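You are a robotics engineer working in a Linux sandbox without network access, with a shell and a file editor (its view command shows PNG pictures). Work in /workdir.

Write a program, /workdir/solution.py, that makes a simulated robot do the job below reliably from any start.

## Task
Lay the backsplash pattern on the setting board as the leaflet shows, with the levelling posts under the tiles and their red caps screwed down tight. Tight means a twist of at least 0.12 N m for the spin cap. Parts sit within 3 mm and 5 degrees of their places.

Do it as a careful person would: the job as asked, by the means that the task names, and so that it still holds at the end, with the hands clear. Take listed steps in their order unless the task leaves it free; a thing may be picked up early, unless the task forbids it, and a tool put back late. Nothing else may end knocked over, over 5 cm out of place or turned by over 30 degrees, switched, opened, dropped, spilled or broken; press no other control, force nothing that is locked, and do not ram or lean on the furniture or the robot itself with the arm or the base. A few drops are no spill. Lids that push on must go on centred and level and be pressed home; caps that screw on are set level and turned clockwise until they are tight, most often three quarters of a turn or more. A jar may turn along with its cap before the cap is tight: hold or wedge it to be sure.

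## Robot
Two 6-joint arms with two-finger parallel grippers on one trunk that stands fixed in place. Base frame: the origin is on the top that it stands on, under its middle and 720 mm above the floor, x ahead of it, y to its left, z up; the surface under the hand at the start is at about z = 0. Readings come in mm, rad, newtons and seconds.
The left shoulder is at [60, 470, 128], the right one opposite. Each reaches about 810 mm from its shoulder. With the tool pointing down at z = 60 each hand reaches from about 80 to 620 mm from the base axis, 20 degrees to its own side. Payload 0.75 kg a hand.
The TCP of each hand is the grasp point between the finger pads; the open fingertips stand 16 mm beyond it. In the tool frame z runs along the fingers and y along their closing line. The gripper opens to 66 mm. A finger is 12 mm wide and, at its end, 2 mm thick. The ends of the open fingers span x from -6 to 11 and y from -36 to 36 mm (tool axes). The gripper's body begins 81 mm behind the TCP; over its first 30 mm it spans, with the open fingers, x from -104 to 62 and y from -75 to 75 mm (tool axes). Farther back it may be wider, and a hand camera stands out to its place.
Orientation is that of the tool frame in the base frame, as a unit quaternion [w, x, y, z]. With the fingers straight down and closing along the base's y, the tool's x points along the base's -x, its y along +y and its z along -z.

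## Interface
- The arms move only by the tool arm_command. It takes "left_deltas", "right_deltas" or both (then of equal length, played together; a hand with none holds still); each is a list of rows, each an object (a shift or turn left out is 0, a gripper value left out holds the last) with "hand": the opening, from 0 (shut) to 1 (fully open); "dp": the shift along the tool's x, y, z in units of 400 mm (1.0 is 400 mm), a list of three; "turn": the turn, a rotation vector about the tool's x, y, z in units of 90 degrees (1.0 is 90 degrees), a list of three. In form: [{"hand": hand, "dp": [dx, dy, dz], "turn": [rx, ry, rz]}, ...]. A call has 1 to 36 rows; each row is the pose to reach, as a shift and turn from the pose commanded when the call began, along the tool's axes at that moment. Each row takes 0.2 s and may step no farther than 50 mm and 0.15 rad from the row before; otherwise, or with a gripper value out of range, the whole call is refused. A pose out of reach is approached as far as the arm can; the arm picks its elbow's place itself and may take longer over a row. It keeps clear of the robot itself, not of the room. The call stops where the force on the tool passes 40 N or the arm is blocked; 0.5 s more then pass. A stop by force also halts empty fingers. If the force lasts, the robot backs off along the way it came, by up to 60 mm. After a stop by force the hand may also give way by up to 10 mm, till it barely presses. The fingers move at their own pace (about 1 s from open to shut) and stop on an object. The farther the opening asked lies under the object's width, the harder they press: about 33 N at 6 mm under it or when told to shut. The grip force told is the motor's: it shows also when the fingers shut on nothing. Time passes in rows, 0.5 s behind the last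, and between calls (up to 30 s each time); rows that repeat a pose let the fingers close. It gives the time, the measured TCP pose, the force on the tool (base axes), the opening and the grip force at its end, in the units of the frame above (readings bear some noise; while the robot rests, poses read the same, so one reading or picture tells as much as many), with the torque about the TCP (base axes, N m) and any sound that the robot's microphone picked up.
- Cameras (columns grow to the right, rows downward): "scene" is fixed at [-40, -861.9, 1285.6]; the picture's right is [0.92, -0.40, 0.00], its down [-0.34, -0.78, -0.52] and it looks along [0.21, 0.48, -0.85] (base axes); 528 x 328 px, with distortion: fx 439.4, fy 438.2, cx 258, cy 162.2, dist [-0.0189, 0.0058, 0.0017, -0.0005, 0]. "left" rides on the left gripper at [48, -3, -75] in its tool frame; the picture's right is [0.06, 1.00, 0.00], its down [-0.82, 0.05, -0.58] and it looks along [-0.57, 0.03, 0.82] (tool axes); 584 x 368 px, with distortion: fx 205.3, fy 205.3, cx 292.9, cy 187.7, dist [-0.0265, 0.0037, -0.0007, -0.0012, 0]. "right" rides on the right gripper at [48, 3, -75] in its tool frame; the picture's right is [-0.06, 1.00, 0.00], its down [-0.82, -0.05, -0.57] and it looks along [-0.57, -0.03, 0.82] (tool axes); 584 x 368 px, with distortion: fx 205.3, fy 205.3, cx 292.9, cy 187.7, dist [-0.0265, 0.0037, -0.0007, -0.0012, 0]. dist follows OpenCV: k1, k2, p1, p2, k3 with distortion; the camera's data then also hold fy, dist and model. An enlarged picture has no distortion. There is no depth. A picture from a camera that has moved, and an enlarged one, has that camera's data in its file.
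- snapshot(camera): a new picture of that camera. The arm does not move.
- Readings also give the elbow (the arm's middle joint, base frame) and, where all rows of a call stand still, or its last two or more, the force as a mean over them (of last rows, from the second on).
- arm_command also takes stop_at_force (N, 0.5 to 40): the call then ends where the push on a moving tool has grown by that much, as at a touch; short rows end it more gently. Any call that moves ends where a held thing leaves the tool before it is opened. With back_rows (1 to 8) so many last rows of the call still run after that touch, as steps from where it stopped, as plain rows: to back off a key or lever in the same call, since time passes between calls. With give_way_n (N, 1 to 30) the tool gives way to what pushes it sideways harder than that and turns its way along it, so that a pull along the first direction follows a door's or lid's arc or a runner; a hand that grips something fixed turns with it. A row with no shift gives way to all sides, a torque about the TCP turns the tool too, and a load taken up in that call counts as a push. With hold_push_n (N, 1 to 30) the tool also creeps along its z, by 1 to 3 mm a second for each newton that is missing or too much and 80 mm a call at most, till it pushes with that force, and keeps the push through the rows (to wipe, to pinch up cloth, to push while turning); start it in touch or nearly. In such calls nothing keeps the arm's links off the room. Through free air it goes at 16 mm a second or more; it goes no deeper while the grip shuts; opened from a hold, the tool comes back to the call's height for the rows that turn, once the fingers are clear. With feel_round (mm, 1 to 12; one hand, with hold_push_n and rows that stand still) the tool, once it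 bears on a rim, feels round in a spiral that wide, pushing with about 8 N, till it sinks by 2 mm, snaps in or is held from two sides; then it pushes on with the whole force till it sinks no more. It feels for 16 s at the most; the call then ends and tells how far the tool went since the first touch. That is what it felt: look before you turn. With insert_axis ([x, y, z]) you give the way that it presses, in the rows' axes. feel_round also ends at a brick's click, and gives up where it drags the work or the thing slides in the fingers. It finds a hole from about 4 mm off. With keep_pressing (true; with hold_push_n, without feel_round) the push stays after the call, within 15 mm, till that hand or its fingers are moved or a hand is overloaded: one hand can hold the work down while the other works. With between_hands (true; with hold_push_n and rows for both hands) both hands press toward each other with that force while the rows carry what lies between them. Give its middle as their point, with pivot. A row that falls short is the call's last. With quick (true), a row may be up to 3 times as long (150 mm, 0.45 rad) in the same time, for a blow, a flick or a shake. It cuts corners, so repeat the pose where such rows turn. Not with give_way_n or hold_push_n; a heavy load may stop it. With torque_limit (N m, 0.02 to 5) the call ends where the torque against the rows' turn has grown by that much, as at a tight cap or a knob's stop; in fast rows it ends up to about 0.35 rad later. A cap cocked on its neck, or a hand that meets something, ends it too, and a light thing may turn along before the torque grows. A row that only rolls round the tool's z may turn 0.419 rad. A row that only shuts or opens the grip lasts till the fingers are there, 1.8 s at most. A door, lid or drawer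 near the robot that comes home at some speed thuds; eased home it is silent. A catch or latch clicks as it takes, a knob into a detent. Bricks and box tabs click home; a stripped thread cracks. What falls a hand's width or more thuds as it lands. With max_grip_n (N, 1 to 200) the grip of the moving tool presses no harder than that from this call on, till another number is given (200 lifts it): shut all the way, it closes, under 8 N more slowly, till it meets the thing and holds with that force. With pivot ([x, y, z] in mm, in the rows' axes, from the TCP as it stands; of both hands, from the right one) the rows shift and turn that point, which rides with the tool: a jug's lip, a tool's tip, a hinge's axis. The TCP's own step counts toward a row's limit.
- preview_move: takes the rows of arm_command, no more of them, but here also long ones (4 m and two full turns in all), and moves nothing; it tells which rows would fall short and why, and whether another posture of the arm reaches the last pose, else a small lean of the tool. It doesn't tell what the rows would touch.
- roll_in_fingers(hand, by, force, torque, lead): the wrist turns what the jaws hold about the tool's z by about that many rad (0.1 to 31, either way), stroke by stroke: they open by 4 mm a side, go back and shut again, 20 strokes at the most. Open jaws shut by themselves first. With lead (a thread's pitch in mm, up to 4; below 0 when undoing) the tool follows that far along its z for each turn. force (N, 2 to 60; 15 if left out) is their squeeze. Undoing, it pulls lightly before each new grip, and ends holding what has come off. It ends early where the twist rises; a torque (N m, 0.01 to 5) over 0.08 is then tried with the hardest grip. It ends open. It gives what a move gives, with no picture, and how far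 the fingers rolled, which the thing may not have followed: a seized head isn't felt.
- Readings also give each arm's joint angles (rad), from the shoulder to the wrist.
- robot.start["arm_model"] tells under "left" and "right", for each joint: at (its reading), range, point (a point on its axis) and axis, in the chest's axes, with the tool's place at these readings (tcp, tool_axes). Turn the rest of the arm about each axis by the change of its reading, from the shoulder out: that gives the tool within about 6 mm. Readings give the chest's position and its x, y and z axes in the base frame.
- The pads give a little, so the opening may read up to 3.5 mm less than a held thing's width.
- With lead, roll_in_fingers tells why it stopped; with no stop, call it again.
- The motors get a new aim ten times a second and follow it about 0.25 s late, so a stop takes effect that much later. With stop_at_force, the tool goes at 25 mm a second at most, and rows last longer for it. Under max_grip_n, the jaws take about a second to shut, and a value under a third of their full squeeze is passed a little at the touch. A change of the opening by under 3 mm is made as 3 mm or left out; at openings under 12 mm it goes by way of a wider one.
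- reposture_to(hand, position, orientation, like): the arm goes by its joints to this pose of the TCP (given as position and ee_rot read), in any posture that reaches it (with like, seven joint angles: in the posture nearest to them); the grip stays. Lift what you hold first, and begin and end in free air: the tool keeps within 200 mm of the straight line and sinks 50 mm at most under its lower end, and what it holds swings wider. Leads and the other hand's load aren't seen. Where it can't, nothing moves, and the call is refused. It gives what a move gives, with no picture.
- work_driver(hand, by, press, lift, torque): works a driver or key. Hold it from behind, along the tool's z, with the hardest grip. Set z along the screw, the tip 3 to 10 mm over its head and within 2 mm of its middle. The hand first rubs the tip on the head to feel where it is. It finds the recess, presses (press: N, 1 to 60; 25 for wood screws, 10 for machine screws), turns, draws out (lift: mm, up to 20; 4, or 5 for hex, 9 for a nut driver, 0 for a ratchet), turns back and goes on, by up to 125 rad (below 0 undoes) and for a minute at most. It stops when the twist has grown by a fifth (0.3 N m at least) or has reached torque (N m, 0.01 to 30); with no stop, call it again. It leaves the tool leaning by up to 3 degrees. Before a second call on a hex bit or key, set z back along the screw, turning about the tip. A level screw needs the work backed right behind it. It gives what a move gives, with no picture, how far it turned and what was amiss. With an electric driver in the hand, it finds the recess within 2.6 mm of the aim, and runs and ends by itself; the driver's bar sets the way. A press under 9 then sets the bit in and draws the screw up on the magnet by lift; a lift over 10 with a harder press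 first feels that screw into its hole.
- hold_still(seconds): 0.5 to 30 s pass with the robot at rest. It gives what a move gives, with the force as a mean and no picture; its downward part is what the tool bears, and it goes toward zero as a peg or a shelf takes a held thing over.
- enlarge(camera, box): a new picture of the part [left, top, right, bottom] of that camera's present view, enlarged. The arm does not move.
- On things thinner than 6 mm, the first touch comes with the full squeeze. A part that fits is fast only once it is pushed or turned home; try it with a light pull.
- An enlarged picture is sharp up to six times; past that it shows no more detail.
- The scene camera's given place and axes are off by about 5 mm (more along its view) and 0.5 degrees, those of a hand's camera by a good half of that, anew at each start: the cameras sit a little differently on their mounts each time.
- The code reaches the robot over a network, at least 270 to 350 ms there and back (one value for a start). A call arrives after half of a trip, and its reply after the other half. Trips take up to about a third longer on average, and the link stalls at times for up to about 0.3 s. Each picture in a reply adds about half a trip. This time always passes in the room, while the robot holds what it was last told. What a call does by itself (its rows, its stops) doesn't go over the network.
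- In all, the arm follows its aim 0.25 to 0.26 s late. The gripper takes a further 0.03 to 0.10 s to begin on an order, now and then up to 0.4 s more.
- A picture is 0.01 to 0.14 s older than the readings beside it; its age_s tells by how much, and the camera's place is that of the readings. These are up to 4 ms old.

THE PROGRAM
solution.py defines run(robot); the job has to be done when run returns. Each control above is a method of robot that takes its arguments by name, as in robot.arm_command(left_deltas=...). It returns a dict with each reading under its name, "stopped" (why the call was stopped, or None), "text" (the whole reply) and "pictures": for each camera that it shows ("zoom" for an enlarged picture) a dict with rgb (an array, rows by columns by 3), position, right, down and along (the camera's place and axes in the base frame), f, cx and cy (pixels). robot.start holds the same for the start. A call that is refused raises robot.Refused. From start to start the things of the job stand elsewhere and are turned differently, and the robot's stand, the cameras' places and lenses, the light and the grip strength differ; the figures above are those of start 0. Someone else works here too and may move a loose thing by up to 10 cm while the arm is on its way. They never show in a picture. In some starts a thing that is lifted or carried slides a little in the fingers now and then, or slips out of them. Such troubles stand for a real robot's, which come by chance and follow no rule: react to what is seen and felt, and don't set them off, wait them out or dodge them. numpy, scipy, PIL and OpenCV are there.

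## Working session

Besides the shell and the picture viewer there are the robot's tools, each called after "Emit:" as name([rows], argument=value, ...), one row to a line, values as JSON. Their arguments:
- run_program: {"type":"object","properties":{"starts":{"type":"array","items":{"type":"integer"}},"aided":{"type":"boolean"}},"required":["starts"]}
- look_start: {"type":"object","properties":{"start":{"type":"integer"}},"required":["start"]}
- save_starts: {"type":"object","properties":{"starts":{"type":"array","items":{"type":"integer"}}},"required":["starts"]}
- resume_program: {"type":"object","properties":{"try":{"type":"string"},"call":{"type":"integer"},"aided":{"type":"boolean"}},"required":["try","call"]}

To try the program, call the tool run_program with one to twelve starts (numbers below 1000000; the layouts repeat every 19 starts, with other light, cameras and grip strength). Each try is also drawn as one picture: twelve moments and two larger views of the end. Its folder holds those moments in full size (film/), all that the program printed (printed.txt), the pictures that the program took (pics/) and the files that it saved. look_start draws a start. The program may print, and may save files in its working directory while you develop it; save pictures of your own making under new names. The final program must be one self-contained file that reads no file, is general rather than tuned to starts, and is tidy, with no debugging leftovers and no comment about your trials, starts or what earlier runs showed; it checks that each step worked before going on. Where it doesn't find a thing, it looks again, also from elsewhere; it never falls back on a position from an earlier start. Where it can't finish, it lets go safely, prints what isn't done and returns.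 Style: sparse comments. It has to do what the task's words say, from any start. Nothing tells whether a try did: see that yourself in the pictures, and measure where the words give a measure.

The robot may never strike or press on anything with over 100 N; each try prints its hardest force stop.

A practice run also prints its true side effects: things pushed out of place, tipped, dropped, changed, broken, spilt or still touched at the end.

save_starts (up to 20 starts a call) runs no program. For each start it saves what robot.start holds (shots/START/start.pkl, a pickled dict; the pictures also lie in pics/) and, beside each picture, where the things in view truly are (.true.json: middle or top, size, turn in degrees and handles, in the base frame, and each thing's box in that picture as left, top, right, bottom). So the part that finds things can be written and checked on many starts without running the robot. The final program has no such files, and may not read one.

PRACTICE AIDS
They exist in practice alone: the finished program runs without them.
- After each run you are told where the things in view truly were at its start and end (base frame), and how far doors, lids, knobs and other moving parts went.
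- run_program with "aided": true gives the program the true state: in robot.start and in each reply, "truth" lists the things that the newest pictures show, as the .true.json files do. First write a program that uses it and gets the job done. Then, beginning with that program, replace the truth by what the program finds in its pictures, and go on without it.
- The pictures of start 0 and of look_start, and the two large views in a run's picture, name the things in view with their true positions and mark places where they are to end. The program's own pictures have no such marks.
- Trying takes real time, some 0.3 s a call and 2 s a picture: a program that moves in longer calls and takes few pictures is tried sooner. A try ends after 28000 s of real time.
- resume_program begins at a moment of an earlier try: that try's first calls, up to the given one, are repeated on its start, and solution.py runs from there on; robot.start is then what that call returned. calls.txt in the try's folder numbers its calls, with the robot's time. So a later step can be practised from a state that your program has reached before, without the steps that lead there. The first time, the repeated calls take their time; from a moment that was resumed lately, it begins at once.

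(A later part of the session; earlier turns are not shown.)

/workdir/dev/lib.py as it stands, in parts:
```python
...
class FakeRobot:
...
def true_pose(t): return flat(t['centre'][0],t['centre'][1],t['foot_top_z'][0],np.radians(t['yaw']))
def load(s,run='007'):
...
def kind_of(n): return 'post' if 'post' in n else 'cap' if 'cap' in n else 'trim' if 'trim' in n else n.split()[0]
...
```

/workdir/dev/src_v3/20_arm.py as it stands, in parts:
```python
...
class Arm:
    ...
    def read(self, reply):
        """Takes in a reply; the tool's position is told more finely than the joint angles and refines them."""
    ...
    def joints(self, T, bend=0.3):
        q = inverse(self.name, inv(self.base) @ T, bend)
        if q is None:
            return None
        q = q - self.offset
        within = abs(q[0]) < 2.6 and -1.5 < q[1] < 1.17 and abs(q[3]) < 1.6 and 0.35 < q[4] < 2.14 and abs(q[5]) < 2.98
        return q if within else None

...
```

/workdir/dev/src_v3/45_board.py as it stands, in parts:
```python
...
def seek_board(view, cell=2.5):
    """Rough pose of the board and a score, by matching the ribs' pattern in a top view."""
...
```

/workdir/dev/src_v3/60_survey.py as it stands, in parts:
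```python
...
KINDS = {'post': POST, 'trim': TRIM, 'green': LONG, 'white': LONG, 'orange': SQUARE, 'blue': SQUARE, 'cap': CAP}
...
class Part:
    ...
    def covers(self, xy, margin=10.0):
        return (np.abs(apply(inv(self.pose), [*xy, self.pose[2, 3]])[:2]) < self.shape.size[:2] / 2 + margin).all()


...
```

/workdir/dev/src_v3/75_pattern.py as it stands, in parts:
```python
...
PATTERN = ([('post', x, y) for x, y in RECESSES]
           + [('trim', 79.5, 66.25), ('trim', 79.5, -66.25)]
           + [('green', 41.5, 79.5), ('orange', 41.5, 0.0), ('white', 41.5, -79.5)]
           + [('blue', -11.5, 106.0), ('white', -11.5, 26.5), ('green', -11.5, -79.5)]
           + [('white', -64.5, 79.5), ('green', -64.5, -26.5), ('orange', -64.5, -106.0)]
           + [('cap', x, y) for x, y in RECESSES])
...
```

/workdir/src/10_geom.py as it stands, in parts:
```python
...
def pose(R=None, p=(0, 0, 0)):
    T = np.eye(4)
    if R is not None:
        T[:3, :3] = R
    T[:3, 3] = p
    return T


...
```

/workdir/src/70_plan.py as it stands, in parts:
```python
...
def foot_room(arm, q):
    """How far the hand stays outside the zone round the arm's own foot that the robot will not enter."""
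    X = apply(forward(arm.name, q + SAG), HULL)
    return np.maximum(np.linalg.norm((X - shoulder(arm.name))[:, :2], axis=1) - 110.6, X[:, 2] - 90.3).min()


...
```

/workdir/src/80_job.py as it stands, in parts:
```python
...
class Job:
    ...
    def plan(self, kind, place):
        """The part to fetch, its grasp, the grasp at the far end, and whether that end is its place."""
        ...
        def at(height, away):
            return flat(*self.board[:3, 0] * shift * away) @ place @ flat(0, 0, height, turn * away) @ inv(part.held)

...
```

```bash
cd /workdir && cat src/80_job.py
```

```text
# ---------------------------------------------------------------- the job

# Place, height, yaw and lean of the right hand; mirrored for the left.
SURVEY = ((330, -110, 230, 1.57, 0.3), (350, -130, 230, 1.57, 0), (350, -250, 240, 1.57, 0), (350, -370, 240, 1.57, 0),
          (370, -490, 240, 1.57, 0), (380, -610, 240, 1.57, 0), (440, -420, 240, 0, 0.25), (400, -230, 240, 0, 0.25),
          (300, -330, 240, 0, 0), (190, -200, 240, 0, 0))
SURVEY_SHIFTS = ((0, 0, 0, 0, 0), (45, 40, -30, -0.5, 0), (-45, -40, -30, 0.5, 0))
REST = (260, -560, 240, 0.3)
# Wrist torques that mean a tight cap, allowing for the wrist's own friction: read once, or twice in a row.
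TIGHT, TIGHT_TWICE = 0.33, 0.25


def close_up(arm, shape, T, margin=12.0):
    """An enlarged picture of the place where a part should be."""
    here = arm.foresee(arm.tool)
    uv = here.pixels(apply(T, box(*(shape.size[:2] + 2 * margin), 0, shape.size[2])))
    low, high = np.clip([uv.min(0) - 4, uv.max(0) + 4], 0, (here.width - 1, here.height - 1))
    return arm.look([*low, *high] if (high - low).min() > 20 else None)


def pads_square(held):
    """The pose in the tool's frame that a part takes once the pads have closed on it."""
    y = np.array([0.0, np.sign(held[1, 1]), 0.0])
    z = held[:3, 2] * (1, 0, 1) / np.hypot(held[0, 2], held[2, 2])
    return pose(np.c_[np.cross(y, z), y, z], held[:3, 3] * (1, 0, 1))


def levelled(T, z=0.0):
    return flat(*T[:2, 3], z, yaw_of(T))


class Job:
    def __init__(self, robot):
        self.robot, self.arms = robot, [Arm(robot, name) for name in ('right', 'left')]
        self.board, self.loose, self.laid = None, [], {}
        self.out, self.surveys = set(self.arms), 0

    # -- getting about

    def things(self, without=None):
        return fixtures(self.board) + [(part.shape, part.pose) for part in [*self.loose, *self.laid.values()] if part is not without]

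    def terrain(self, without=None, near=None):
        return Terrain(self.board, self.things(without) + [(SPACERS, self.board)], near)

    def go(self, arm, goal, **options):
        for least in (0, 130, 170):
            done = all(arm.move(T, **options) for T in route(arm, goal, self.terrain(), least))
            shift, turn = np.linalg.norm(arm.miss(goal).reshape(2, 3), axis=1)
            if done or (shift < 6 and turn < 0.05):
                return
            say('  go stopped', extra(arm))
            if shift < 40:
                break
        raise Blocked('the %s hand did not get where it should' % arm.name)

    def park(self, arm):
        if arm in self.out:
            self.go(arm, mirrored(arm, *REST), hand=OPEN)
            self.out.discard(arm)

    def travel(self, arm, goal, **options):
        for other in self.arms:
            if other is not arm:
                self.park(other)
        self.out.add(arm)
        self.go(arm, goal, **options)

    def visit(self, arm, goal):
        """Brings the empty hand to a pose to look from, if it can."""
        try:
            self.travel(arm, goal, hand=OPEN)
        except Blocked:
            return False
        return True

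    def rise(self, arm, height=HOVER):
        here = arm.tool
        for dz, speed in ((10, 4), (height, 14)):
            arm.move(within_reach(arm, raised(here, dz), 0.2), speed)

    # -- finding things

    def get_bearings(self):
        """Calibrates both arms on the board and finds the parts."""
        self.board = max((seek_board(arm.wide) for arm in self.arms), key=lambda found: found[1])[0]
        boards, views = [], []
        for arm in self.arms:
            sightings = []
            for dx, dy, *rest in CALIBRATION:
                if self.visit(arm, within_reach(arm, mirrored(arm, self.board[0, 3] + dx, SIDE[arm.name] * self.board[1, 3] + dy, *rest))):
                    sightings.append(Sighting(arm.look()))
            sightings = [sighting for sighting in sightings if sighting.good]
            if len(sightings) < 4:
                raise Trouble('the setting board was not found')
            boards.append(calibrate(arm, sightings))
            say('calibrated', arm.name, len(sightings), arm.offset * 57.3, boards[-1][:3, 3])
            self.board = levelled(boards[0], BED_HEIGHT)
            arm.base = self.board @ inv(boards[-1])
            views += self.views_from(arm, SURVEY)
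        self.board = flat(*np.mean([T[:2, 3] for T in boards], axis=0), BED_HEIGHT, np.mean([yaw_of(T) for T in boards]))
        for arm, T in zip(self.arms, boards):
            arm.base = self.board @ inv(T)
        for view in views:
            view.locate()
        self.take_stock(views)

    def views_from(self, arm, stations):
        return [arm.look() for station in stations if self.visit(arm, within_reach(arm, mirrored(arm, *station)))]

    def survey(self, near=None):
        """Looks over the table anew, all of it or the part near a point; each full round looks from other places."""
        self.surveys += near is None
        views, stations = [], np.add(SURVEY, SURVEY_SHIFTS[self.surveys % 3 if near is None else 0])
        for arm in sorted(self.arms, key=lambda arm: arm not in self.out):
            spots = [apply(mirrored(arm, *station), (-10, 0, station[2]))[:2] for station in stations]
            views += self.views_from(arm, [s for s, spot in zip(stations, spots) if near is None or np.linalg.norm(spot - near) < 240])
        self.take_stock(views, near)

    def take_stock(self, views, near=None):
        x, y = self.board[:2, 3]
        low, high = np.array([40, y - 640]), np.array([x + 420, y + 640])
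        if near is not None:
            low, high = np.maximum(low, near - 230), np.minimum(high, near + 230)
        kept = [part for part in self.loose if part.astray or (near is not None and np.linalg.norm(part.at - near) >= 160)]
        fixed = fixtures(self.board) + [(part.shape, part.pose) for part in [*self.laid.values(), *kept] if part.astray]
        found = [part for part in find_parts(views, Grid(low, high, 1.5), fixed) if near is None or np.linalg.norm(part.at - near) < 160]
        found = distinct(found + kept, 0.0)
        self.loose = [part for kind in KINDS for part in [part for part in found if part.kind == kind][:self.wanted(kind)]]
        say('stock', near, len(self.loose), [(p.kind[:2], *p.at.astype(int).tolist(), round(float(p.score), 2)) for p in self.loose])

    def wanted(self, kind):
        return STOCK[kind] - sum(part.kind == kind for part in self.laid.values())

    def views_round(self, arm, shape, T, height, margin, count, views=()):
        """Close-ups of a place from as many sides, each well away from those before."""
        views, terrain, stations = list(views), self.terrain(), []
        top = max(T[2, 3] + height, terrain.under(T[:3, 3], 50) + 34)
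        outline = apply(T, underside(shape) + UP * shape.size[2])
        for yaw in yaw_of(arm.tool) + np.radians(np.arange(0, 360, 20)):
            station = within_reach(arm, pointing_down((*T[:2, 3], top), yaw))
            q = arm.joints(station)
            if q is not None and foot_room(arm, q) > 12 and terrain.room(apply(station, BODY), 16) > 16:
                view = arm.foresee(station)
                stations.append((view, sample(view.clear(), view.pixels(outline), True).mean(), q[5]))

        def merit(station):
            view, shown, wrist = station
            apart = min([np.linalg.norm((view.eye - other.eye)[:2]) for other in views] + [90])
            return shown + apart / 90 - 0.06 * abs(wrist - arm.q[5])

        while stations and len(views) < count:
            best = stations.pop(int(np.argmax([merit(station) for station in stations])))
            if self.visit(arm, best[0].tool):
                views.append(close_up(arm, shape, T, margin))
        return views

    def search(self, part, views, guess, radius, span, place):
        """Finds how a part has come to lie, within a radius and a span of degrees of the guess."""
        shape = part.shape
        step = 1.5 if radius < 20 else 2.5
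        turns = steps(span, np.degrees(2.6 * step / np.hypot(*shape.size[:2]))) if shape.period else [0.0]
        poses = variants(levelled(guess), x=steps(radius, step), y=steps(radius, step), yaw=turns)
        poses = self.terrain(part, guess[:2, 3]).resting(shape, poses)
        if shape is TRIM and radius < 20:
            poses = poses[np.abs(poses[:, 2, 1]) < 0.08]  # The ribs hide its foot; its height tells if it rides on one.
        if shape is CAP and np.linalg.norm(place[:2, 3] - guess[:2, 3]) < radius:
            poses = np.r_[poses, variants(flat(*place[:3, 3], yaw_of(guess)), x=steps(2, 2), y=steps(2, 2), z=np.arange(0, 14, 1.5))]
        limits = spread(1.0, 0.8, 1.2, 1.2 if shape.period else 0.1)
        T, share = locate(views, shape, poses, part.colour, limits, likely=guess if radius < 20 else None) if views else (guess, 0.0)
        say('  search', radius, len(views), 'share %.2f' % share, untwist(inv(guess) @ T) * DEG, 'z %.1f' % T[2, 3])
        self.robot.note('search', part.kind, T, share, guess, radius, span, len(views), part.colour, job_state(self))
        if share > 0.55:
            part.pose, part.score = T if T[2, 3] > 2.5 or tilt_of(T) > 0.05 else levelled(T), 2.0
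        return share > 0.55

    def find_again(self, arm, part, guess, place):
        """Finds a part that has fallen or been pushed away, and counts it among the loose ones."""
        if part in self.loose:
            self.loose.remove(part)
        for height, radius, span in ((85, 55, 30), (135, 90, 90)):
            guess = levelled(guess, self.terrain().under(guess[:3, 3]))
            views = self.views_round(arm, part.shape, guess, height, radius, 3)
            if self.search(part, views, guess, radius, min(span, np.degrees(part.shape.period) / 2), place):
                self.loose.append(part)
                return
        self.survey()
        if sum(other.kind == part.kind for other in self.loose) < self.wanted(part.kind):
            raise Trouble('a %s was lost' % part.shape.name)

    def inspect(self, arm, part):
        """Measures a part that lies under the hand; tells whether it is there."""
        view = close_up(arm, part.shape, part.pose)
        blockers = [] if part.astray else [(shape, T) for shape, T in self.things(part) if shape is BOARD or shape is CAP]
        slack = 0.8 if part.astray else 2.5
        limits = spread(slack, 0.3, 0.1, 1.6 * slack if part.shape.period else 0.1)
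        turns = (0, np.pi / 2) if part.shape is POST and not part.astray else (0,)
        fits = [fit_part([view], part.shape, part.pose @ flat(0, 0, 0, turn), limits, blockers) for turn in turns]
        T, share, _ = max(fits, key=lambda fit: fit[2])
        say('  inspect', 'share %.2f' % share, untwist(inv(part.pose) @ T) * DEG)
        self.robot.note('inspect', part.kind, T, share)
        colour = face_colour(view, part.shape, T, view.clear())
        if share < (0.5 if part.astray else 0.6) or colour is None:
            return False
        part.pose, part.score, part.colour = T if part.astray else levelled(T), 2.0, colour
        return True

    def in_hand(self, arm):
        """Measures how the held part sits in the fingers, where it may have slid."""
        part = arm.load
        view = close_up(arm, part.shape, arm.tool @ part.held, 11)
        before, limits = view.tool @ part.held, np.r_[1.0, 0.3, 0.8, np.radians([0.3, 1.2, 0.3])]
        best, most = before, 0.55
        for pitches in ([0.0], steps(15, 3)):
            poses = variants(before, x=steps(11, 1.3), z=np.arange(-10, 3.1, 1.3), pitch=pitches)
            T, share = locate([view], part.shape, poses, part.colour, limits, likely=before, count=4)
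            if share > most:
                best, most = T, share + 0.05
            if share > 0.75:
                break
        say('  in hand', 'share %.2f' % share, untwist(inv(before) @ best) * DEG, arm.opening)
        self.robot.note('hand', part.kind, best, share, part.held)
        part.held = inv(view.tool) @ best

    # -- handling

    def plan(self, kind, place):
        """The part to fetch, its grasp, the grasp at the far end, and whether that end is its place."""
        shape, parts = KINDS[kind], [part for part in self.loose if part.kind == kind]
        gives = releases(shape, place, self.setting(place, parts), ways_to_hold(self.arms, shape, LEANS[:1 if shape is CAP else 7]))
        choices = []
        for part in [part for part in parts if part.astray] or parts:
            takes = grasps(shape, part.pose, self.terrain(part, part.at), ways_to_hold(self.arms, shape), FITS, ROLLS[shape], part.failed)
            choices.append((best_pair({way: take for way, take in takes.items() if not take.roll}, gives), part, takes))
        for (cost, take, give), part, takes in sorted(choices, key=lambda choice: choice[0][0]):
            relay = best_relay(shape, takes, gives, self.terrain(part)) if cost > 5 else (np.inf, None, None)
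            if relay[0] + 4 < cost:
                return part, relay[1], relay[2], False
            if take is not None:
                return part, take, give, True
        return None

    def setting(self, place, without=()):
        """What the fingers must keep off at a place; the joints between the tiles have room for them."""
        parts = [part for part in self.laid.values() if part.shape in (POST, CAP)]
        parts += [part for part in self.loose if not (part.astray and part in without)]
        return Terrain(self.board, fixtures(self.board) + [(part.shape, part.pose) for part in parts], place[:2, 3])

    def pick(self, part, grasp, place):
        """Takes the part up, if it still lies as the grasp expects."""
        arm, shape, before = grasp.arm, part.shape, part.pose
        self.travel(arm, raised(grasp.pose @ grasp.tool, HOVER), hand=grasp.opening)
        if not self.inspect(arm, part):
            if part.astray:
                part.failed.append(grasp)
                self.find_again(arm, part, part.pose, place)
            else:
                self.survey(part.at)
            return False
        moved = apply(part.pose, underside(shape)) - apply(before, underside(shape))
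        if np.linalg.norm(moved, axis=1).max() > 1.5 + 0.7 * abs(grasp.margin):
            return False
        lying = part.pose @ inv(before) @ grasp.pose
        tool = lying @ grasp.tool
        above = lying @ flat(0, 0, (11 if shape is POST else shape.size[2]) + 5 - apply(grasp.tool, FINGERTIPS)[2]) @ grasp.tool
        arm.move(above, 12)
        arm.settle(above, max(grasp.slack / 4, 0.4), 2.0, 3 if grasp.slack > 3 else 6)
        if np.linalg.norm(arm.miss(above)[:3]) < grasp.slack + 4:
            arm.move(tool, 4)
            arm.settle(tool, 2.0, 0.8, 5)
        down = arm.miss(tool)[2] > -2.5
        miss = arm.miss(tool)
        if down:
            arm.grip(0.0)
        say('  pick miss', miss[:3], 'opening', arm.opening)
        if not down or abs(arm.opening + 0.7 - shape.width) > min(3.5, shape.width / 2):
            arm.grip(grasp.opening)
            self.rise(arm)
            part.failed.append(grasp)
            return False
        self.loose.remove(part)
        arm.load, part.pose, part.held = part, lying, pads_square(inv(arm.tool) @ lying)
        self.rise(arm)
        self.in_hand(arm)
        return True

    def carry(self, arm, T):
        """Brings the held part over a pose and checks how it is held."""
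        self.travel(arm, within_reach(arm, raised(T, HOVER) @ inv(arm.load.held), 0.25), speed=26)
        self.in_hand(arm)

    def let_go(self, arm, play):
        part = arm.load
        part.pose = arm.tool @ part.held
        self.loose.append(part)
        arm.grip(part.shape.width + play)
        self.rise(arm)

    def set_down(self, arm, spot):
        """Puts the held part down on a free spot."""
        part = arm.load
        self.carry(arm, spot)
        arm.move(raised(spot, 16) @ inv(part.held), 12)
        self.in_hand(arm)
        tool = spot @ inv(part.held)
        arm.move(raised(tool, -1), 4)
        arm.settle(raised(tool, -0.5), 5.0, 1.0, 2)
        reached = flat(*-arm.miss(tool)[:2]) @ spot
        self.let_go(arm, 8)
        part.pose = reached

    def lay(self, arm, place):
        """Sets the held part into its place on the board and looks how it has come to lie."""
        part = arm.load
        self.carry(arm, place)
        if self.setting(place).room(apply(place @ inv(part.held), finger_points(arm.opening + 3)), 1) < -1.5:
            raise Blocked('the fingers have no room at the place')
        {POST: self.set_post, CAP: self.set_cap}.get(part.shape, self.set_tile)(arm, part, place)
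        self.let_go(arm, 10 if part.shape in (POST, CAP) else 2)
        self.check(arm, part, place)

    def check(self, arm, part, place):
        guess = flat(*place[:3, 3], yaw_of(part.pose) if part.shape is CAP else yaw_of(place))
        arm.grip(OPEN)
        views = self.views_round(arm, part.shape, guess, HOVER + 20, 14, 2, [close_up(arm, part.shape, guess, 14)])
        if not self.search(part, views, guess, 9, 8, place):
            self.find_again(arm, part, guess, place)
        say('  sits', part.sits_at(place))

    def set_tile(self, arm, part, place):
        shift, turn = dodge(inv(self.board) @ place, part.shape)

        def at(height, away):
            return flat(*self.board[:3, 0] * shift * away) @ place @ flat(0, 0, height, turn * away) @ inv(part.held)

        if shift or turn:
            arm.move(at(39, 2.5), 8)
            arm.settle(at(39, 2.5), 1.3, 3.0, 2)
        for _ in range(3):
            arm.move(at(17, 2.0), 8)
            self.in_hand(arm)
            arm.settle(at(17, 2.0), 1.2, 3.0, 3)
            arm.move(at(9, 1.0), 5)
            arm.settle(at(9, 1.0), 0.8, 2.0, 2)
            arm.move(at(5, 0.4), 3)
            arm.settle(at(5, 0.4), 0.6, 1.5, 4)
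            m = arm.miss(at(5, 0.4))
            arm.move(at(-1.5, 0.3), 3)
            say('  tile miss', m[:3], 'down', arm.miss(at(0, 0)) * DEG)
            if arm.miss(at(0, 0))[2] > -2.4:
                break

    def set_post(self, arm, part, place):
        for _ in range(3):
            arm.move(raised(place, 16) @ inv(part.held), 10)
            self.in_hand(arm)
            tool = place @ inv(part.held)
            for height, speed in ((8.5, 5), (5, 2)):
                arm.move(raised(tool, height), speed)
                arm.settle(raised(tool, height), 0.35, 1.2 if height > 6 else 2.5, 6)
                say('  post miss', height, arm.miss(raised(tool, height))[:3])
            arm.move(raised(tool, -1), 2)
            say('  post down', arm.miss(tool) * DEG)
            if arm.miss(tool)[2] > -2.0:
                break

    def set_cap(self, arm, part, place):
        for _ in range(3):
            arm.move(raised(place, 32) @ inv(part.held), 10)
            self.in_hand(arm)
            tool = place @ inv(part.held)
            arm.move(raised(tool, 25), 5)
            arm.settle(raised(tool, 25), 0.7, 2.0, 4)
            arm.move(raised(tool, 4), 4)
            say('  cap down', arm.miss(tool) * DEG)
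            if arm.miss(tool)[2] > -13:
                return
        raise Blocked('the cap does not go onto the stem')

    def stroke(self, arm, T):
        """Turns the cap held at T clockwise as far as the wrist allows; tells whether it has come tight."""
        creeps, firm = 0, False
        while arm.wrist < (2.9 if creeps else 2.5) and np.hypot(*arm.miss(T)[:2]) < 3.5 and arm.opening > 21:
            if creeps:
                arm.roll(0.05, 0.05)
                say('    creep %.2f %.3f %.2f' % (arm.wrist, SIDE[arm.name] * arm.lag[5], arm.torque), extra(arm))
                held_back = SIDE[arm.name] * arm.lag[5] > 0.035
                if held_back and arm.torque >= (TIGHT_TWICE if firm else TIGHT):
                    return True
                creeps, firm = creeps - 1, held_back and arm.torque >= TIGHT_TWICE
            elif not arm.roll(min(2.7 - arm.wrist, 2.65), 0.075, torque_limit=0.12) or arm.torque > 0.18:
                creeps = 10
        return False

    def screw(self, arm, cap, place):
        """Screws a cap that is on its stem down tight, gripping it anew on its flats for each stroke."""
        def hold(heading):
            return pointing_down(place[:3, 3] + UP * 34, heading)

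        starts = [hold(yaw_of(cap.pose) + eighth * np.pi / 4) for eighth in range(8)]
        starts = [(SIDE[arm.name] * q[5], T) for T in starts for q in [arm.joints(T)] if q is not None and abs(q[5]) < 2.75]
        T = min(starts, key=lambda start: start[0])[1]
        self.travel(arm, within_reach(arm, raised(T, HOVER), 0.25), hand=42)
        for _ in range(9):
            arm.move(T, 8)
            arm.settle(T, 0.7, 1.5, 3)
            arm.grip(0.0)
            arm.move(raised(T, -4), 3)
            tight = self.stroke(arm, T)
            say('  stroke', tight, 'wrist %.2f' % arm.wrist, arm.miss(T)[:3], arm.opening)
            arm.grip(42)
            cap.pose = flat(*cap.pose[:3, 3], yaw_of(arm.tool))
            if tight:
                break
            arm.roll(-np.floor((arm.wrist + 2.75) / (np.pi / 4)) * np.pi / 4, 0.4)
            T = hold(yaw_of(arm.tool) + np.pi)
        arm.roll(-0.5 * arm.wrist, 0.4)
        self.rise(arm)
        return tight

    def tighten(self, cap, place):
        """Tells whether the cap is tight and down on the tiles; if not, it has come off its stem."""
        able = [arm for arm in self.arms if arm.joints(pointing_down(place[:3, 3] + UP * 50, 0), 0.35) is not None] or self.arms
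        arm = min(able, key=lambda arm: np.linalg.norm(shoulder(arm.name) - place[:3, 3]) - 40 * (arm in self.out))
        for _ in range(3):
            tight = self.screw(arm, cap, place)
            self.check(arm, cap, place)
            if not cap.sits_at(place) or (tight and cap.pose[2, 3] < place[2, 3] + 1.0):
                return cap.sits_at(place)
        raise Trouble('a cap could not be screwed down tight')

    def fetch(self, kind, place):
        """Takes a part one leg of the way to its place."""
        plan = self.plan(kind, place)
        if plan is None:
            if self.surveys > 5:
                raise Trouble('no %s was found that a hand can take' % KINDS[kind].name)
            return self.survey()
        part, take, give, direct = plan
        say('%.0f' % max(arm.reply['time_s'] for arm in self.arms), kind, part.at.astype(int), take.arm.name, take.way[1:], take.roll, 'play', round(take.opening - part.shape.width),
            take.slack, take.margin, 'cost %.1f' % take.cost, 'to', give.pose[:2, 3].astype(int), direct)
        try:
            if self.pick(part, take, place):
                (self.lay if direct else self.set_down)(take.arm, give.pose)
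        except Blocked as trouble:
            say('  BLOCKED', trouble)
            part.failed.append(take)
            if take.arm.load:
                self.set_down(take.arm, part.pose)

    def after_slip(self, place):
        """Finds the part that has fallen, and looks after the bare posts that it may have struck."""
        arm = next(arm for arm in self.arms if arm.load)
        part, arm.load = arm.load, None
        now, back = arm.tool @ part.held, (arm.tool_at(arm.before) - arm.tool) @ part.held[:, 3]
        guess = flat(*back[:2] * min(0.5, 25 / (np.linalg.norm(back) + 1e-6))) @ now
        say('  SLIP', now[:3, 3], back[:3], extra(arm))
        self.rise(arm, 25)
        self.find_again(arm, part, guess, place)
        for number, post in list(self.laid.items()):
            bare = not any(other is not post and other.covers(post.at) for other in self.laid.values())
            if post.shape is POST and bare and part.astray and part.covers(post.at, 25) and not part.covers(post.at, 12):
                self.loose.append(self.laid.pop(number))
                self.check(arm, post, self.place(number))

    def place(self, number):
        return self.board @ seat(*PATTERN[number])

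    def advance(self, number):
        """Does the next thing that a step of the leaflet needs."""
        kind, place = PATTERN[number][0], self.place(number)
        part = next((part for part in self.loose if part.kind == kind and part.sits_at(place)), None)
        try:
            if part is None:
                self.fetch(kind, place)
            elif part.shape is not CAP or self.tighten(part, place):
                self.loose.remove(part)
                self.laid[number] = part
        except Slipped:
            self.after_slip(place)

    @property
    def undone(self):
        return [number for number in range(len(PATTERN)) if number not in self.laid]

    def lay_pattern(self):
        tries = Counter()
        while self.undone:
            number = self.undone[0]
            tries[number] += 1
            if tries[number] > 20:
                raise Trouble('a %s could not be brought into its place' % KINDS[PATTERN[number][0]].name)
            checkpoint(self)
            self.advance(number)

    def withdraw(self, arm):
        """Puts down what the hand still holds and takes it clear of the work."""
        with suppress(Trouble):
            if arm.load:
                self.set_down(arm, arm.load.pose)
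        with suppress(Trouble):
            if arm.load:
                foot = apply(arm.tool @ arm.load.held, underside(arm.load.shape))
                arm.move(raised(arm.tool, -self.terrain().room(foot, 0)), 8)
        with suppress(Trouble):
            if arm.opening < OPEN - 20 or arm.load:
                arm.grip(arm.opening + 8)
                self.rise(arm)
            self.park(arm)
```

```bash
cd /workdir && cat dev/rec.py dev/j1.py dev/mk.sh dev/lib.py dev/odd.py dev/bench.py; ls dev/worlds shots
```

```text
import pickle as _pk, time as _tm, os as _os, traceback as _tb, io as _io
np.set_printoptions(precision=2, suppress=True, linewidth=200)
class Rec:
    def __init__(s, robot): s._r = robot; s.start = robot.start; s.Refused = robot.Refused; s.log = [('start', {}, robot.start)]; s.t0 = _tm.time(); s.n = 0
    def __getattr__(s, name):
        def f(**k):
            s.n += 1
            r = getattr(s._r, name)(**k); s.log.append((name, k, r)); return r
        return f
    def note(s, what, *a): s.log.append(('note', what, a))
    def save(s): _pk.dump(s.log, open('log.pkl', 'wb'))
_out = open('out.txt', 'w')
def say(*a): print(*a, file=_out, flush=True)
def job_state(job):
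    pt = lambda p: (p.kind, p.pose, p.score)
    return dict(board=job.board, loose=[pt(p) for p in job.loose], laid=[pt(p) for p in job.laid.values()], numbers=list(job.laid), out=[a.name for a in job.out],
                arms={a.name: (a.base, a.offset, a.mount, a.told_mount, a.lag) for a in job.arms})
def restore(job, st):
    job.board = st['board']; job.loose = [Part(*p) for p in st['loose']]; job.laid = dict(zip(st.get('numbers', range(17)), [Part(*p) for p in st['laid']]))
    job.out = {a for a in job.arms if a.name in st['out']}
    for a in job.arms: a.base, a.offset, a.mount, a.told_mount, a.lag = st['arms'][a.name]
_seen = set()
def checkpoint(job):
    if len(job.laid) in _seen: return
    _seen.add(len(job.laid))
    job.robot.note('state', job_state(job)); say('CHECKPOINT', len(job.laid), 'call', job.robot.n)
    _pk.dump(job_state(job), open('state%d.pkl' % len(job.laid), 'wb'))
DEG = np.array([1, 1, 1, 57.3, 57.3, 57.3])
def extra(arm): return [l[:150] for l in arm.reply['text'].split('\n') if not l.startswith(('left_', 'right_', 'chest', 'time')) and 'joints allow' not in l]
def run(robot):
    robot = Rec(robot)
    job = Job(robot)
    try:
        job.get_bearings(); job.lay_pattern(); checkpoint(job)
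        job.visit(job.arms[0], within_reach(job.arms[0], pointing_down(job.board[:3, 3] + (-20, -30, 190), 0))); job.arms[0].look()
    except Exception as e:
        say(_tb.format_exc()); print('FAIL', len(job.laid), repr(e)[:200])
    try:
        for arm in job.arms: job.withdraw(arm)
    finally:
        robot.save(); print('real', round(_tm.time() - robot.t0))
#!/bin/bash
# mk.sh probe.py : solution = src + rec + probe
cd /workdir; cat src/*.py dev/rec.py "$@" > solution.py; python3 -c "import ast;ast.parse(open('solution.py').read())"
import glob,pickle,sys,time,json,os
exec(''.join(open(f).read() for f in sorted(glob.glob('/workdir/src/*.py'))))
np.set_printoptions(precision=2,suppress=True,linewidth=220)
class FakeRobot:
    def __init__(s,start): s.start=start
def views_of(log):
    """rebuild the arms and the views of a log (uncalibrated)"""
    rb=FakeRobot(log[0][2]); arms={n:Arm(rb,n) for n in SIDE}; out=[]; truth={}
    for i,(name,k,r) in enumerate(log):
        if name=='note': out.append((i,k,r)); continue
        if 'left_joint angles' in r:
            for a in arms.values(): a.read(r)
        if name in('snapshot','enlarge') and k['camera'] in arms:
            a=arms[k['camera']]; p=r['pictures']['zoom' if name=='enlarge' else a.name]
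            v=View(p,a); v.index=i; v.zoom=name=='enlarge'; v.truth=r.get('truth'); out.append((i,'view',v))
    return arms,out
def draw(view,shape,T,img=None,k=2,col=None):
    if img is None: img=cv2.resize(view.rgb,None,fx=k,fy=k,interpolation=cv2.INTER_CUBIC)
    P,D,o=shape.edges(apply(inv(T),view.eye))
    dots(img,view.pixels(apply(T,P[o])),k,col or (0,255,0)); dots(img,view.pixels(apply(T,P[~o])),k,col or (255,255,0))
    return img
def dots(img,uv,k=1,col=(0,255,0),r=12):
    for u in uv:
        if np.abs(u).max()<5000: cv2.circle(img,(int(round(((u[0]+.5)*k-.5)*16)),int(round(((u[1]+.5)*k-.5)*16))),r,col,-1,cv2.LINE_AA,4)
    return img
def sheet(ims,cols=3,flip=True,out='/tmp/m.png',labels=None):
    H=max(i.shape[0] for i in ims);W=max(i.shape[1] for i in ims); o=np.zeros((H*((len(ims)+cols-1)//cols),W*cols,3),np.uint8)
    for n,i in enumerate(ims):
        if i.ndim==2: i=np.dstack([i]*3)
        o[n//cols*H:n//cols*H+i.shape[0],n%cols*W:n%cols*W+i.shape[1]]=i[::-1,::-1] if flip else i
        if labels: cv2.putText(o,str(labels[n]),(n%cols*W+3,n//cols*H+14),0,0.45,(255,255,0),1,cv2.LINE_AA)
    cv2.imwrite(out,o[...,::-1])
def shape_of(name): return POST if 'post' in name else CAP if 'cap' in name else TRIM if 'trim' in name else SQUARE if 'square' in name else LONG
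def true_pose(t): return flat(t['centre'][0],t['centre'][1],t['foot_top_z'][0],np.radians(t['yaw']))
def load(s,run='007'):
    arms,ev=views_of(pickle.load(open(f'/workdir/runs/{run}_start{s}/log.pkl','rb')))
    B,c=pickle.load(open('/tmp/calib.pkl','rb'))[s]
    for n,a in arms.items():
        a.offset,a.mount=c[n][:2]
        if len(c[n])>2: a.base=c[n][2]
    out={}
    for (i,k,r),(j,k2,v) in zip(ev,ev[1:]):
        if k2=='view' and k!='view': v.locate(); v.note=r; out.setdefault(k,[]).append(v)
    out['truth']=[r[0] for i,k,r in ev if k=='truth'][0]
    return arms,B,out
def kind_of(n): return 'post' if 'post' in n else 'cap' if 'cap' in n else 'trim' if 'trim' in n else n.split()[0]
def job_log(run,s):
    """calibrated views and notes of a job run"""
    log=pickle.load(open(f'/workdir/runs/{run}_start{s}/log.pkl','rb')); arms,ev=views_of(log)
    st=[r[0] for i,k,r in ev if k=='state'][0]
    for n,a in arms.items(): a.base,a.offset,a.mount=st['arms'][n][:3]
    last=None; notes=[]
    for i,k,r in ev:
        if k=='view': r.locate(); last=r
        else: notes.append((i,k,r,last))
    return log,arms,st['board'],notes,[r for i,k,r in ev if k=='view']
def recal(log,arms,notes,views):
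    """calibrate anew from the log's first views (for logs made with an older calibration)"""
    first=[i for i,k,r,v in notes if k=='state'][0]; Bs={}
    for n,a in arms.items():
        S=[x for x in map(Sighting,[v for v in views if v.arm is a and v.index<first][:8]) if x.good]; Bs[n]=calibrate(a,S)
    B=flat(*np.mean([T[:2,3] for T in Bs.values()],0),BED_HEIGHT,np.mean([yaw_of(T) for T in Bs.values()]))
    for n,a in arms.items(): a.base=B@inv(Bs[n])
    for v in views: v.locate()
    return B
DEG=np.array([1,1,1,57.3,57.3,57.3])
import sys,re,glob
import numpy as np
def nums(s): return [float(x) for x in re.findall(r'-?\d+\.?\d*',s)]
run=sys.argv[1]; sel=sys.argv[2:]
for f in sorted(glob.glob(f'/workdir/runs/{run}_start*/out.txt'),key=lambda f:int(re.findall(r'start(\d+)',f)[0])):
    s=re.findall(r'start(\d+)',f)[0]
    if sel and s not in sel: continue
    print('=====',s,'layout',int(s)%19); head=None; n=0; cp=''
    for l in open(f).read().split('\n'):
        odd=False; t=l.strip()
        if not t: continue
        if t.startswith('CHECKPOINT'): cp=t[11:]; continue
        if re.match(r'\d+ ',l): head=re.sub(r'np.float64|play |cost ','',l); n+=1; odd=nums(l.split('cost')[1])[0]>6; 
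        elif t.startswith('inspect'): v=nums(t); odd=v[0]<0.72 or max(map(abs,v[1:3]))>2.2
        elif t.startswith('pick miss'): v=nums(t); odd=max(map(abs,v[:2]))>2.3 or abs(v[2])>1.8
        elif t.startswith('in hand'): v=nums(t); odd=v[0]<0.66 or max(map(abs,v[1:4]))>2.5 or abs(v[5])>3
        elif t.startswith('post miss'): v=nums(t); odd=v[0]==5 and max(map(abs,v[1:3]))>0.7
        elif t.startswith('post down'): odd=nums(t)[2]<-1.6
        elif t.startswith('tile miss'): odd=nums(t)[5]<-2.4
        elif t.startswith('cap down'): odd=nums(t)[2]<-8
        elif t.startswith('search'): v=nums(t); odd=v[0]!=9 or v[2]<0.72 or max(map(abs,v[3:5]))>1.6
        elif t.startswith('sits'): odd='False' in t
        elif t.startswith(('creep','stroke')): odd=False
        elif t.startswith('calibrated'): odd=' 8 ' not in t
        elif t.startswith('stock'): odd=not t.startswith('stock None 17'); l=l[:60]
        else: odd=True
        if odd:
            if head: print(f'[{cp}]',head); head=None
            if not re.match(r'\d+ ',l): print(re.sub(r' +',' ',l)[:170])
    print('picks',n,'end',cp)
"""replays the search / in-hand / inspect fits of logged runs with the present sources"""
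exec(open('/workdir/dev/lib.py').read())
def say(*a): pass
def job_state(j): return None
class NoteRobot:
    def note(s,*a): s.last=a
def fake_job(arms,st):
    j=Job.__new__(Job); j.robot=NoteRobot(); j.arms=[arms['right'],arms['left']]; j.board=st['board']
    j.loose=[Part(*p) for p in st['loose']]; j.laid=dict(enumerate(Part(*p) for p in st['laid'])); return j
def truth_of(v,kind,T):
    tr=[t for t in (v.truth or []) if kind_of(t['name'])==kind]
    t=min(tr,key=lambda t:np.linalg.norm(np.array(t['centre'][:2])-T[:2,3])) if tr else None
    return t if t and np.linalg.norm(np.array(t['centre'][:2])-T[:2,3])<22 else None
def searches(run,s):
    log,arms,B,notes,views=job_log(run,s)
    for i,k,r,v in notes:
        if k=='search':
            kind,T,share,guess,radius,span,n,colour,st=r[:9]; j=fake_job(arms,st); vs=[w for w in views if w.index<i][-n:]
            near=[p for p in j.loose if p.kind==kind and np.linalg.norm(p.at-guess[:2,3])<12 and radius<20]
            part=near[0] if near else Part(kind,guess); part.colour=colour
            place=min([B@seat(*p) for p in PATTERN if p[0]==kind],key=lambda P:np.linalg.norm(P[:2,3]-guess[:2,3]))
            yield i,j,part,vs,guess,radius,span,place,T,share,truth_of(v,kind,T)
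dev/worlds:
world0.pkl
world1.pkl
world11.pkl
world13.pkl
world14.pkl
world18.pkl
world2.pkl
world3.pkl
world4.pkl
world5.pkl
world7.pkl
world9.pkl

shots:
0
1
10
11
12
13
14
15
16
17
18
2
3
4
5
6
7
8
9
```

```bash
cd /workdir && ls shots/2 shots/2/pics 2>/dev/null; python3 - <<'E'
import json,glob
for f in sorted(glob.glob('/workdir/shots/2/**/*.true.json',recursive=True)):
    d=json.load(open(f)); print(f, type(d), len(d)); 
    print(json.dumps(d)[:900])
E
ls runs/014_start2; cat runs/014_start2/out.txt | head -8 | cut -c1-700
```

```text
shots/2:
pics
start.pkl

shots/2/pics:
000_left.json
000_left.png
000_left.true.json
000_right.json
000_right.png
000_right.true.json
000_scene.json
000_scene.png
000_scene.true.json
/workdir/shots/2/pics/000_left.true.json <class 'dict'> 2
{"time_s": 0.0, "things": [{"name": "white long tile", "centre": [103.0, 330.0, 6.0], "size": [101.0, 48.0, 12.0], "yaw": 18.0, "tilt": 0, "foot_top_z": [0.0, 12.0]}, {"name": "green long tile", "centre": [187.0, -350.0, 6.0], "size": [101.0, 48.0, 12.0], "yaw": 159.0, "tilt": 0, "foot_top_z": [0.0, 12.0]}, {"name": "orange square tile", "centre": [246.0, 139.0, 6.0], "size": [48.0, 48.0, 12.0], "yaw": -101.0, "tilt": 0, "foot_top_z": [0.0, 12.0], "box": [231, -6, 260, 4]}, {"name": "blue square tile", "centre": [188.0, -175.0, 6.0], "size": [48.0, 48.0, 12.0], "yaw": 20.0, "tilt": 0, "foot_top_z": [0.0, 12.0]}, {"name": "white long tile", "centre": [523.0, -425.0, 6.0], "size": [101.0, 48.0, 12.0], "yaw": -113.0, "tilt": 0, "foot_top_z": [0.0, 12.0]}, {"name": "green long tile", "centre": [166.0, 1.0, 6.0], "size": [101.0, 48.0, 12.0], "yaw": -143.0, "tilt": 0, "foot_top_z": [0.0, 12.0]
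/workdir/shots/2/pics/000_right.true.json <class 'dict'> 2
{"time_s": 0.0, "things": [{"name": "white long tile", "centre": [103.0, 330.0, 6.0], "size": [101.0, 48.0, 12.0], "yaw": 18.0, "tilt": 0, "foot_top_z": [0.0, 12.0]}, {"name": "green long tile", "centre": [187.0, -350.0, 6.0], "size": [101.0, 48.0, 12.0], "yaw": 159.0, "tilt": 0, "foot_top_z": [0.0, 12.0]}, {"name": "orange square tile", "centre": [246.0, 139.0, 6.0], "size": [48.0, 48.0, 12.0], "yaw": -101.0, "tilt": 0, "foot_top_z": [0.0, 12.0], "box": [461, -4, 517, 16]}, {"name": "blue square tile", "centre": [188.0, -175.0, 6.0], "size": [48.0, 48.0, 12.0], "yaw": 20.0, "tilt": 0, "foot_top_z": [0.0, 12.0]}, {"name": "white long tile", "centre": [523.0, -425.0, 6.0], "size": [101.0, 48.0, 12.0], "yaw": -113.0, "tilt": 0, "foot_top_z": [0.0, 12.0]}, {"name": "green long tile", "centre": [166.0, 1.0, 6.0], "size": [101.0, 48.0, 12.0], "yaw": -143.0, "tilt": 0, "foot_top_z": [0.0, 12.0
/workdir/shots/2/pics/000_scene.true.json <class 'dict'> 2
{"time_s": 0.0, "things": [{"name": "white long tile", "centre": [103.0, 330.0, 6.0], "size": [101.0, 48.0, 12.0], "yaw": 18.0, "tilt": 0, "foot_top_z": [0.0, 12.0], "box": [178, 98, 207, 115]}, {"name": "green long tile", "centre": [187.0, -350.0, 6.0], "size": [101.0, 48.0, 12.0], "yaw": 159.0, "tilt": 0, "foot_top_z": [0.0, 12.0], "box": [283, 214, 310, 230]}, {"name": "orange square tile", "centre": [246.0, 139.0, 6.0], "size": [48.0, 48.0, 12.0], "yaw": -101.0, "tilt": 0, "foot_top_z": [0.0, 12.0], "box": [238, 119, 253, 130]}, {"name": "blue square tile", "centre": [188.0, -175.0, 6.0], "size": [48.0, 48.0, 12.0], "yaw": 20.0, "tilt": 0, "foot_top_z": [0.0, 12.0], "box": [256, 176, 270, 192]}, {"name": "white long tile", "centre": [523.0, -425.0, 6.0], "size": [101.0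, 48.0, 12.0], "yaw": -113.0, "tilt": 0, "foot_top_z": [0.0, 12.0], "box": [388, 191, 412, 218]}, {"name": "green lon
calls.txt
film
film.png
log.pkl
out.txt
pics
printed.txt
solution.py
state0.pkl
state1.pkl
state2.pkl
state3.pkl
state4.pkl
state5.pkl
state6.pkl
state7.pkl
state8.pkl
state9.pkl
calibrated right 8 [-0.    0.17  0.33  1.21 -1.75 -1.14] [341.69 -97.66  19.55]
calibrated left 8 [-0.    0.23  0.44  1.57 -1.48  0.91] [ 337.67 -103.41   19.64]
stock None 16 [('po', 440, 243, 0.95), ('po', 563, 226, 0.71), ('po', 486, -90, 0.55), ('tr', 315, -379, 0.79), ('tr', 506, 151, 0.53), ('gr', 272, 374, 0.8), ('gr', 186, -349, 0.66), ('gr', 166, 0, 0.58), ('wh', 104, 329, 0.79), ('wh', 281, -496, 0.53), ('or', 429, 324, 0.89), ('or', 245, 138, 0.87), ('bl', 187, -175, 0.74), ('ca', 486, 15, 0.82), ('ca', 118, -208, 0.74), ('ca', 268, -604, 0.72)]
CHECKPOINT 0 call 75
150 post [486 -90] right (0, 0.12) play 14 7.0 8 cost 0.4 to [301 -47] True
  inspect share 1.00 [-0.3   0.24  0.1   0.   -0.01  1.1 ]
  pick miss [-0.62 -1.01 -0.17] opening 2.6
  in hand share 0.93 [ 0.5   0.17 -0.07  0.04 -0.59 -0.05] 2.6
```

```bash
cd /workdir && cat > dev/b_plan.py <<'E'
"""plans the whole job offline on the layouts' true places"""
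exec(open('/workdir/dev/lib.py').read())
def say(*a): pass
def world(s):
    things={}
    for f in glob.glob(f'/workdir/shots/{s}/pics/*.true.json'):
        for t in json.load(open(f))['things']: things[(t['name'],tuple(t['centre']))]=t
    return list(things.values())
def make(s):
    start=pickle.load(open(f'/workdir/shots/{s}/start.pkl','rb'))
    j=Job(FakeRobot(start)); tt=world(s)
    sts=sorted(glob.glob(f'/workdir/runs/01[34]_start{s}/state0.pkl'))
    if sts:
        st=pickle.load(open(sts[-1],'rb')); j.board=st['board']
        for a in j.arms: a.base,a.offset,a.mount,a.told_mount,a.lag=st['arms'][a.name]
        j.loose=[Part(*p) for p in st['loose']]
    else:
        j.board=max((seek_board(a.wide) for a in j.arms),key=lambda f:f[1])[0]
    for t in tt:
        k=kind_of(t['name'])
        if k in KINDS and not any(p.covers(t['centre'][:2]) for p in j.loose):
            j.loose.append(Part(k,true_pose(t)))
    return j
def simulate(j,verbose=True):
    out=[]
    for n in range(17):
        kind,place=PATTERN[n][0],j.place(n)
        if not any(p.kind==kind for p in j.loose): out.append(f'{kind}:none'); continue
        for leg in range(4):
            t=time.time(); plan=j.plan(kind,place)
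            if plan is None: out.append(f'{kind}:NOPLAN{[p.at.astype(int).tolist() for p in j.loose if p.kind==kind]}'); break
            part,take,give,direct=plan
            if take.cost>5 or not direct or time.time()-t>8: out.append(f'{kind}{part.at.astype(int).tolist()} {take.arm.name[0]} {take.way[1:]} r{take.roll} c{take.cost:.1f} room{foot_room(take.arm,take.arm.joints(take.pose@take.tool)):.0f} {"" if direct else "relay"} {time.time()-t:.0f}s')
            part.pose=give.pose
            if direct: j.loose.remove(part); j.laid[n]=part; break
    return out
if __name__=='__main__':
    for s in map(int,sys.argv[1:]):
        j=make(s); n=len(j.loose); print(s,n,'|'.join(simulate(j)),flush=True)
E
(python3 dev/b_plan.py 2 11 12 16 17 0 1 3 4 > /tmp/pl1.txt 2>&1 &) ; python3 dev/b_plan.py 18 5 6 7 8 9 10 13 14 15 > /tmp/pl2.txt 2>&1; sleep 20; cat /tmp/pl1.txt /tmp/pl2.txt
```

```text
2 17 post[440, 243] l (0, 0.0) r0 c0.0 room279 relay 1s|post[563, 226] l (0, 0.0) r0 c0.4 room373 relay 1s|trim[506, 151] l (-20, 0.0) r0 c0.1 room357 relay 1s|green[186, -349] r (-8, -0.24) r0 c5.1 room9  1s|white[104, 329] l (-42, 0.6) r0.12 c28.1 room8 relay 1s|green[272, 374] l (-8, 0.0) r0 c0.2 room48 relay 1s|orange[429, 324] l (0, 0.0) r0 c0.0 room233 relay 2s|cap[486, 15] l (np.float64(-2.7), 0.24) r0 c2.1 room420 relay 4s
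11 17 blue[294, -398] r (0, 0.0) r0 c0.0 room80 relay 2s|white[195, -414] r (-42, 0.6) r0 c11.7 room10 relay 1s
12 17 post[524, 103] l (0, 0.0) r0.15 c7.6 room395 relay 1s|blue[247, -297] r (0, 0.0) r0 c0.0 room80 relay 2s|white[357, -389] r (-8, 0.0) r0 c0.1 room116 relay 2s|white[159, -337] r (-22, 0.24) r0 c2.9 room19 relay 1s|cap[485, 14] l (np.float64(-2.7), 0.24) r0 c2.3 room420 relay 4s
16 16 blue[535, -414] r (0, 0.0) r0 c0.0 room311 relay 2s|orange[616, 266] l (0, -0.12) r0 c1.5 room349 relay 2s|cap[392, -470] r (np.float64(-2.7), 0.0) r0 c0.0 room159 relay 5s|cap:none
17 16 trim[487, 65] l (-20, 0.12) r0 c0.5 room385 relay 1s|green[315, 106] l (-8, 0.0) r0 c0.1 room264 relay 2s|orange[356, 242] l (0, 0.0) r0 c0.0 room205 relay 2s|cap:none
0 17 post[484, -20] l (0, 0.36) r0 c4.8 room410 relay 1s|trim[462, 193] l (-20, 0.0) r0 c0.1 room293 relay 1s|orange[376, 101] l (0, 0.0) r0 c0.0 room312 relay 3s|green[442, 340] l (-8, 0.0) r0 c0.0 room227 relay 2s|orange[533, 216] l (0, 0.0) r0 c0.0 room360 relay 2s|cap[494, 75] l (np.float64(-2.7), 0.12) r0 c0.5 room398 relay 4s
1 17 blue[536, -306] r (0, 0.0) r0 c0.1 room329 relay 2s|orange[458, 338] l (0, 0.0) r0 c0.0 room247 relay 2s
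3 17 post[467, 197] l (0, 0.0) r0 c0.1 room305 relay 1s|post[441, 251] l (0, 0.0) r0 c0.1 room251 relay 1s|orange[333, 449] l (0, 0.0) r0 c0.0 room102 relay 2s|cap[182, 150] l (np.float64(-2.7), 0.0) r0 c0.0 room167 relay 5s
4 17 post[527, 49] l (0, 0.36) r0 c2.7 room397 relay 1s|trim[470, 154] l (-20, 0.0) r0 c0.0 room336 relay 1s|green[241, 286] l (-8, 0.0) r0 c0.0 room85 relay 1s|orange[344, 240] l (0, 0.0) r0 c0.0 room201 relay 2s
18 16 post[471, 8] l (0, 0.24) r0 c10.6 room408  1s|orange[508, 401] l (0, 0.0) r0 c0.0 room284 relay 2s|cap[436, -236] r (np.float64(-2.7), 0.0) r0 c0.0 room270 relay 5s|cap:none
5 17 post[444, 102] l (0, 0.0) r0 c0.2 room344 relay 1s|trim[602, 261] l (-20, 0.0) r0 c0.3 room391 relay 1s|orange[350, 95] l (0, 0.0) r0 c0.0 room303 relay 3s|orange[497, 198] l (0, 0.0) r0 c0.0 room347 relay 2s|cap[455, 362] l (np.float64(-2.7), 0.0) r0 c0.0 room238 relay 5s
6 17 blue[315, -246] r (0, 0.0) r0 c0.0 room177 relay 2s|cap[375, 246] l (np.float64(-2.7), 0.0) r0 c0.0 room208 relay 5s
7 17 white[426, 6] r (-36, 0.0) r0 c9.9 room408  2s|orange[444, 238] l (0, 0.0) r0 c0.0 room278 relay 2s
8 17 blue[516, -426] r (0, 0.0) r0 c0.0 room299 relay 2s|orange[492, 90] l (0, 0.0) r0 c0.9 room383 relay 2s
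9 17 white[553, -359] r (-8, 0.0) r0 c0.1 room325 relay 2s|white[272, -189] r (-8, 0.0) r0 c0.1 room168 relay 1s|cap[519, -23] r (np.float64(-2.7), 0.36) r0 c3.0 room416 relay 4s
10 17 post[359, -179] r (0, 0.0) r0 c0.0 room244 relay 1s|blue[215, -255] r (0, 0.0) r0 c0.0 room92 relay 2s|white[456, -392] r (-8, 0.0) r0 c0.0 room221 relay 1s|white[332, -248] r (-8, 0.0) r0 c0.0 room172 relay 1s|green[236, 488] l (-8, 0.0) r0 c7.5 room6  1s|cap[552, -239] r (np.float64(-2.7), 0.0) r0 c0.0 room367 relay 4s
13 17 orange[344, 356] l (0, 0.0) r0 c0.0 room137 relay 2s|cap[524, -37] r (np.float64(-2.7), 0.24) r0 c2.2 room420 relay 4s
14 17 orange[499, 58] l (0, 0.24) r0 c1.4 room401 relay 2s|cap[496, -55] r (np.float64(-2.7), 0.24) r0 c1.2 room400 relay 5s
15 17 blue[357, -464] r (0, 0.0) r0 c0.0 room121 relay 2s|orange[271, 198] l (0, 0.0) r0 c0.1 room173 relay 2s
```

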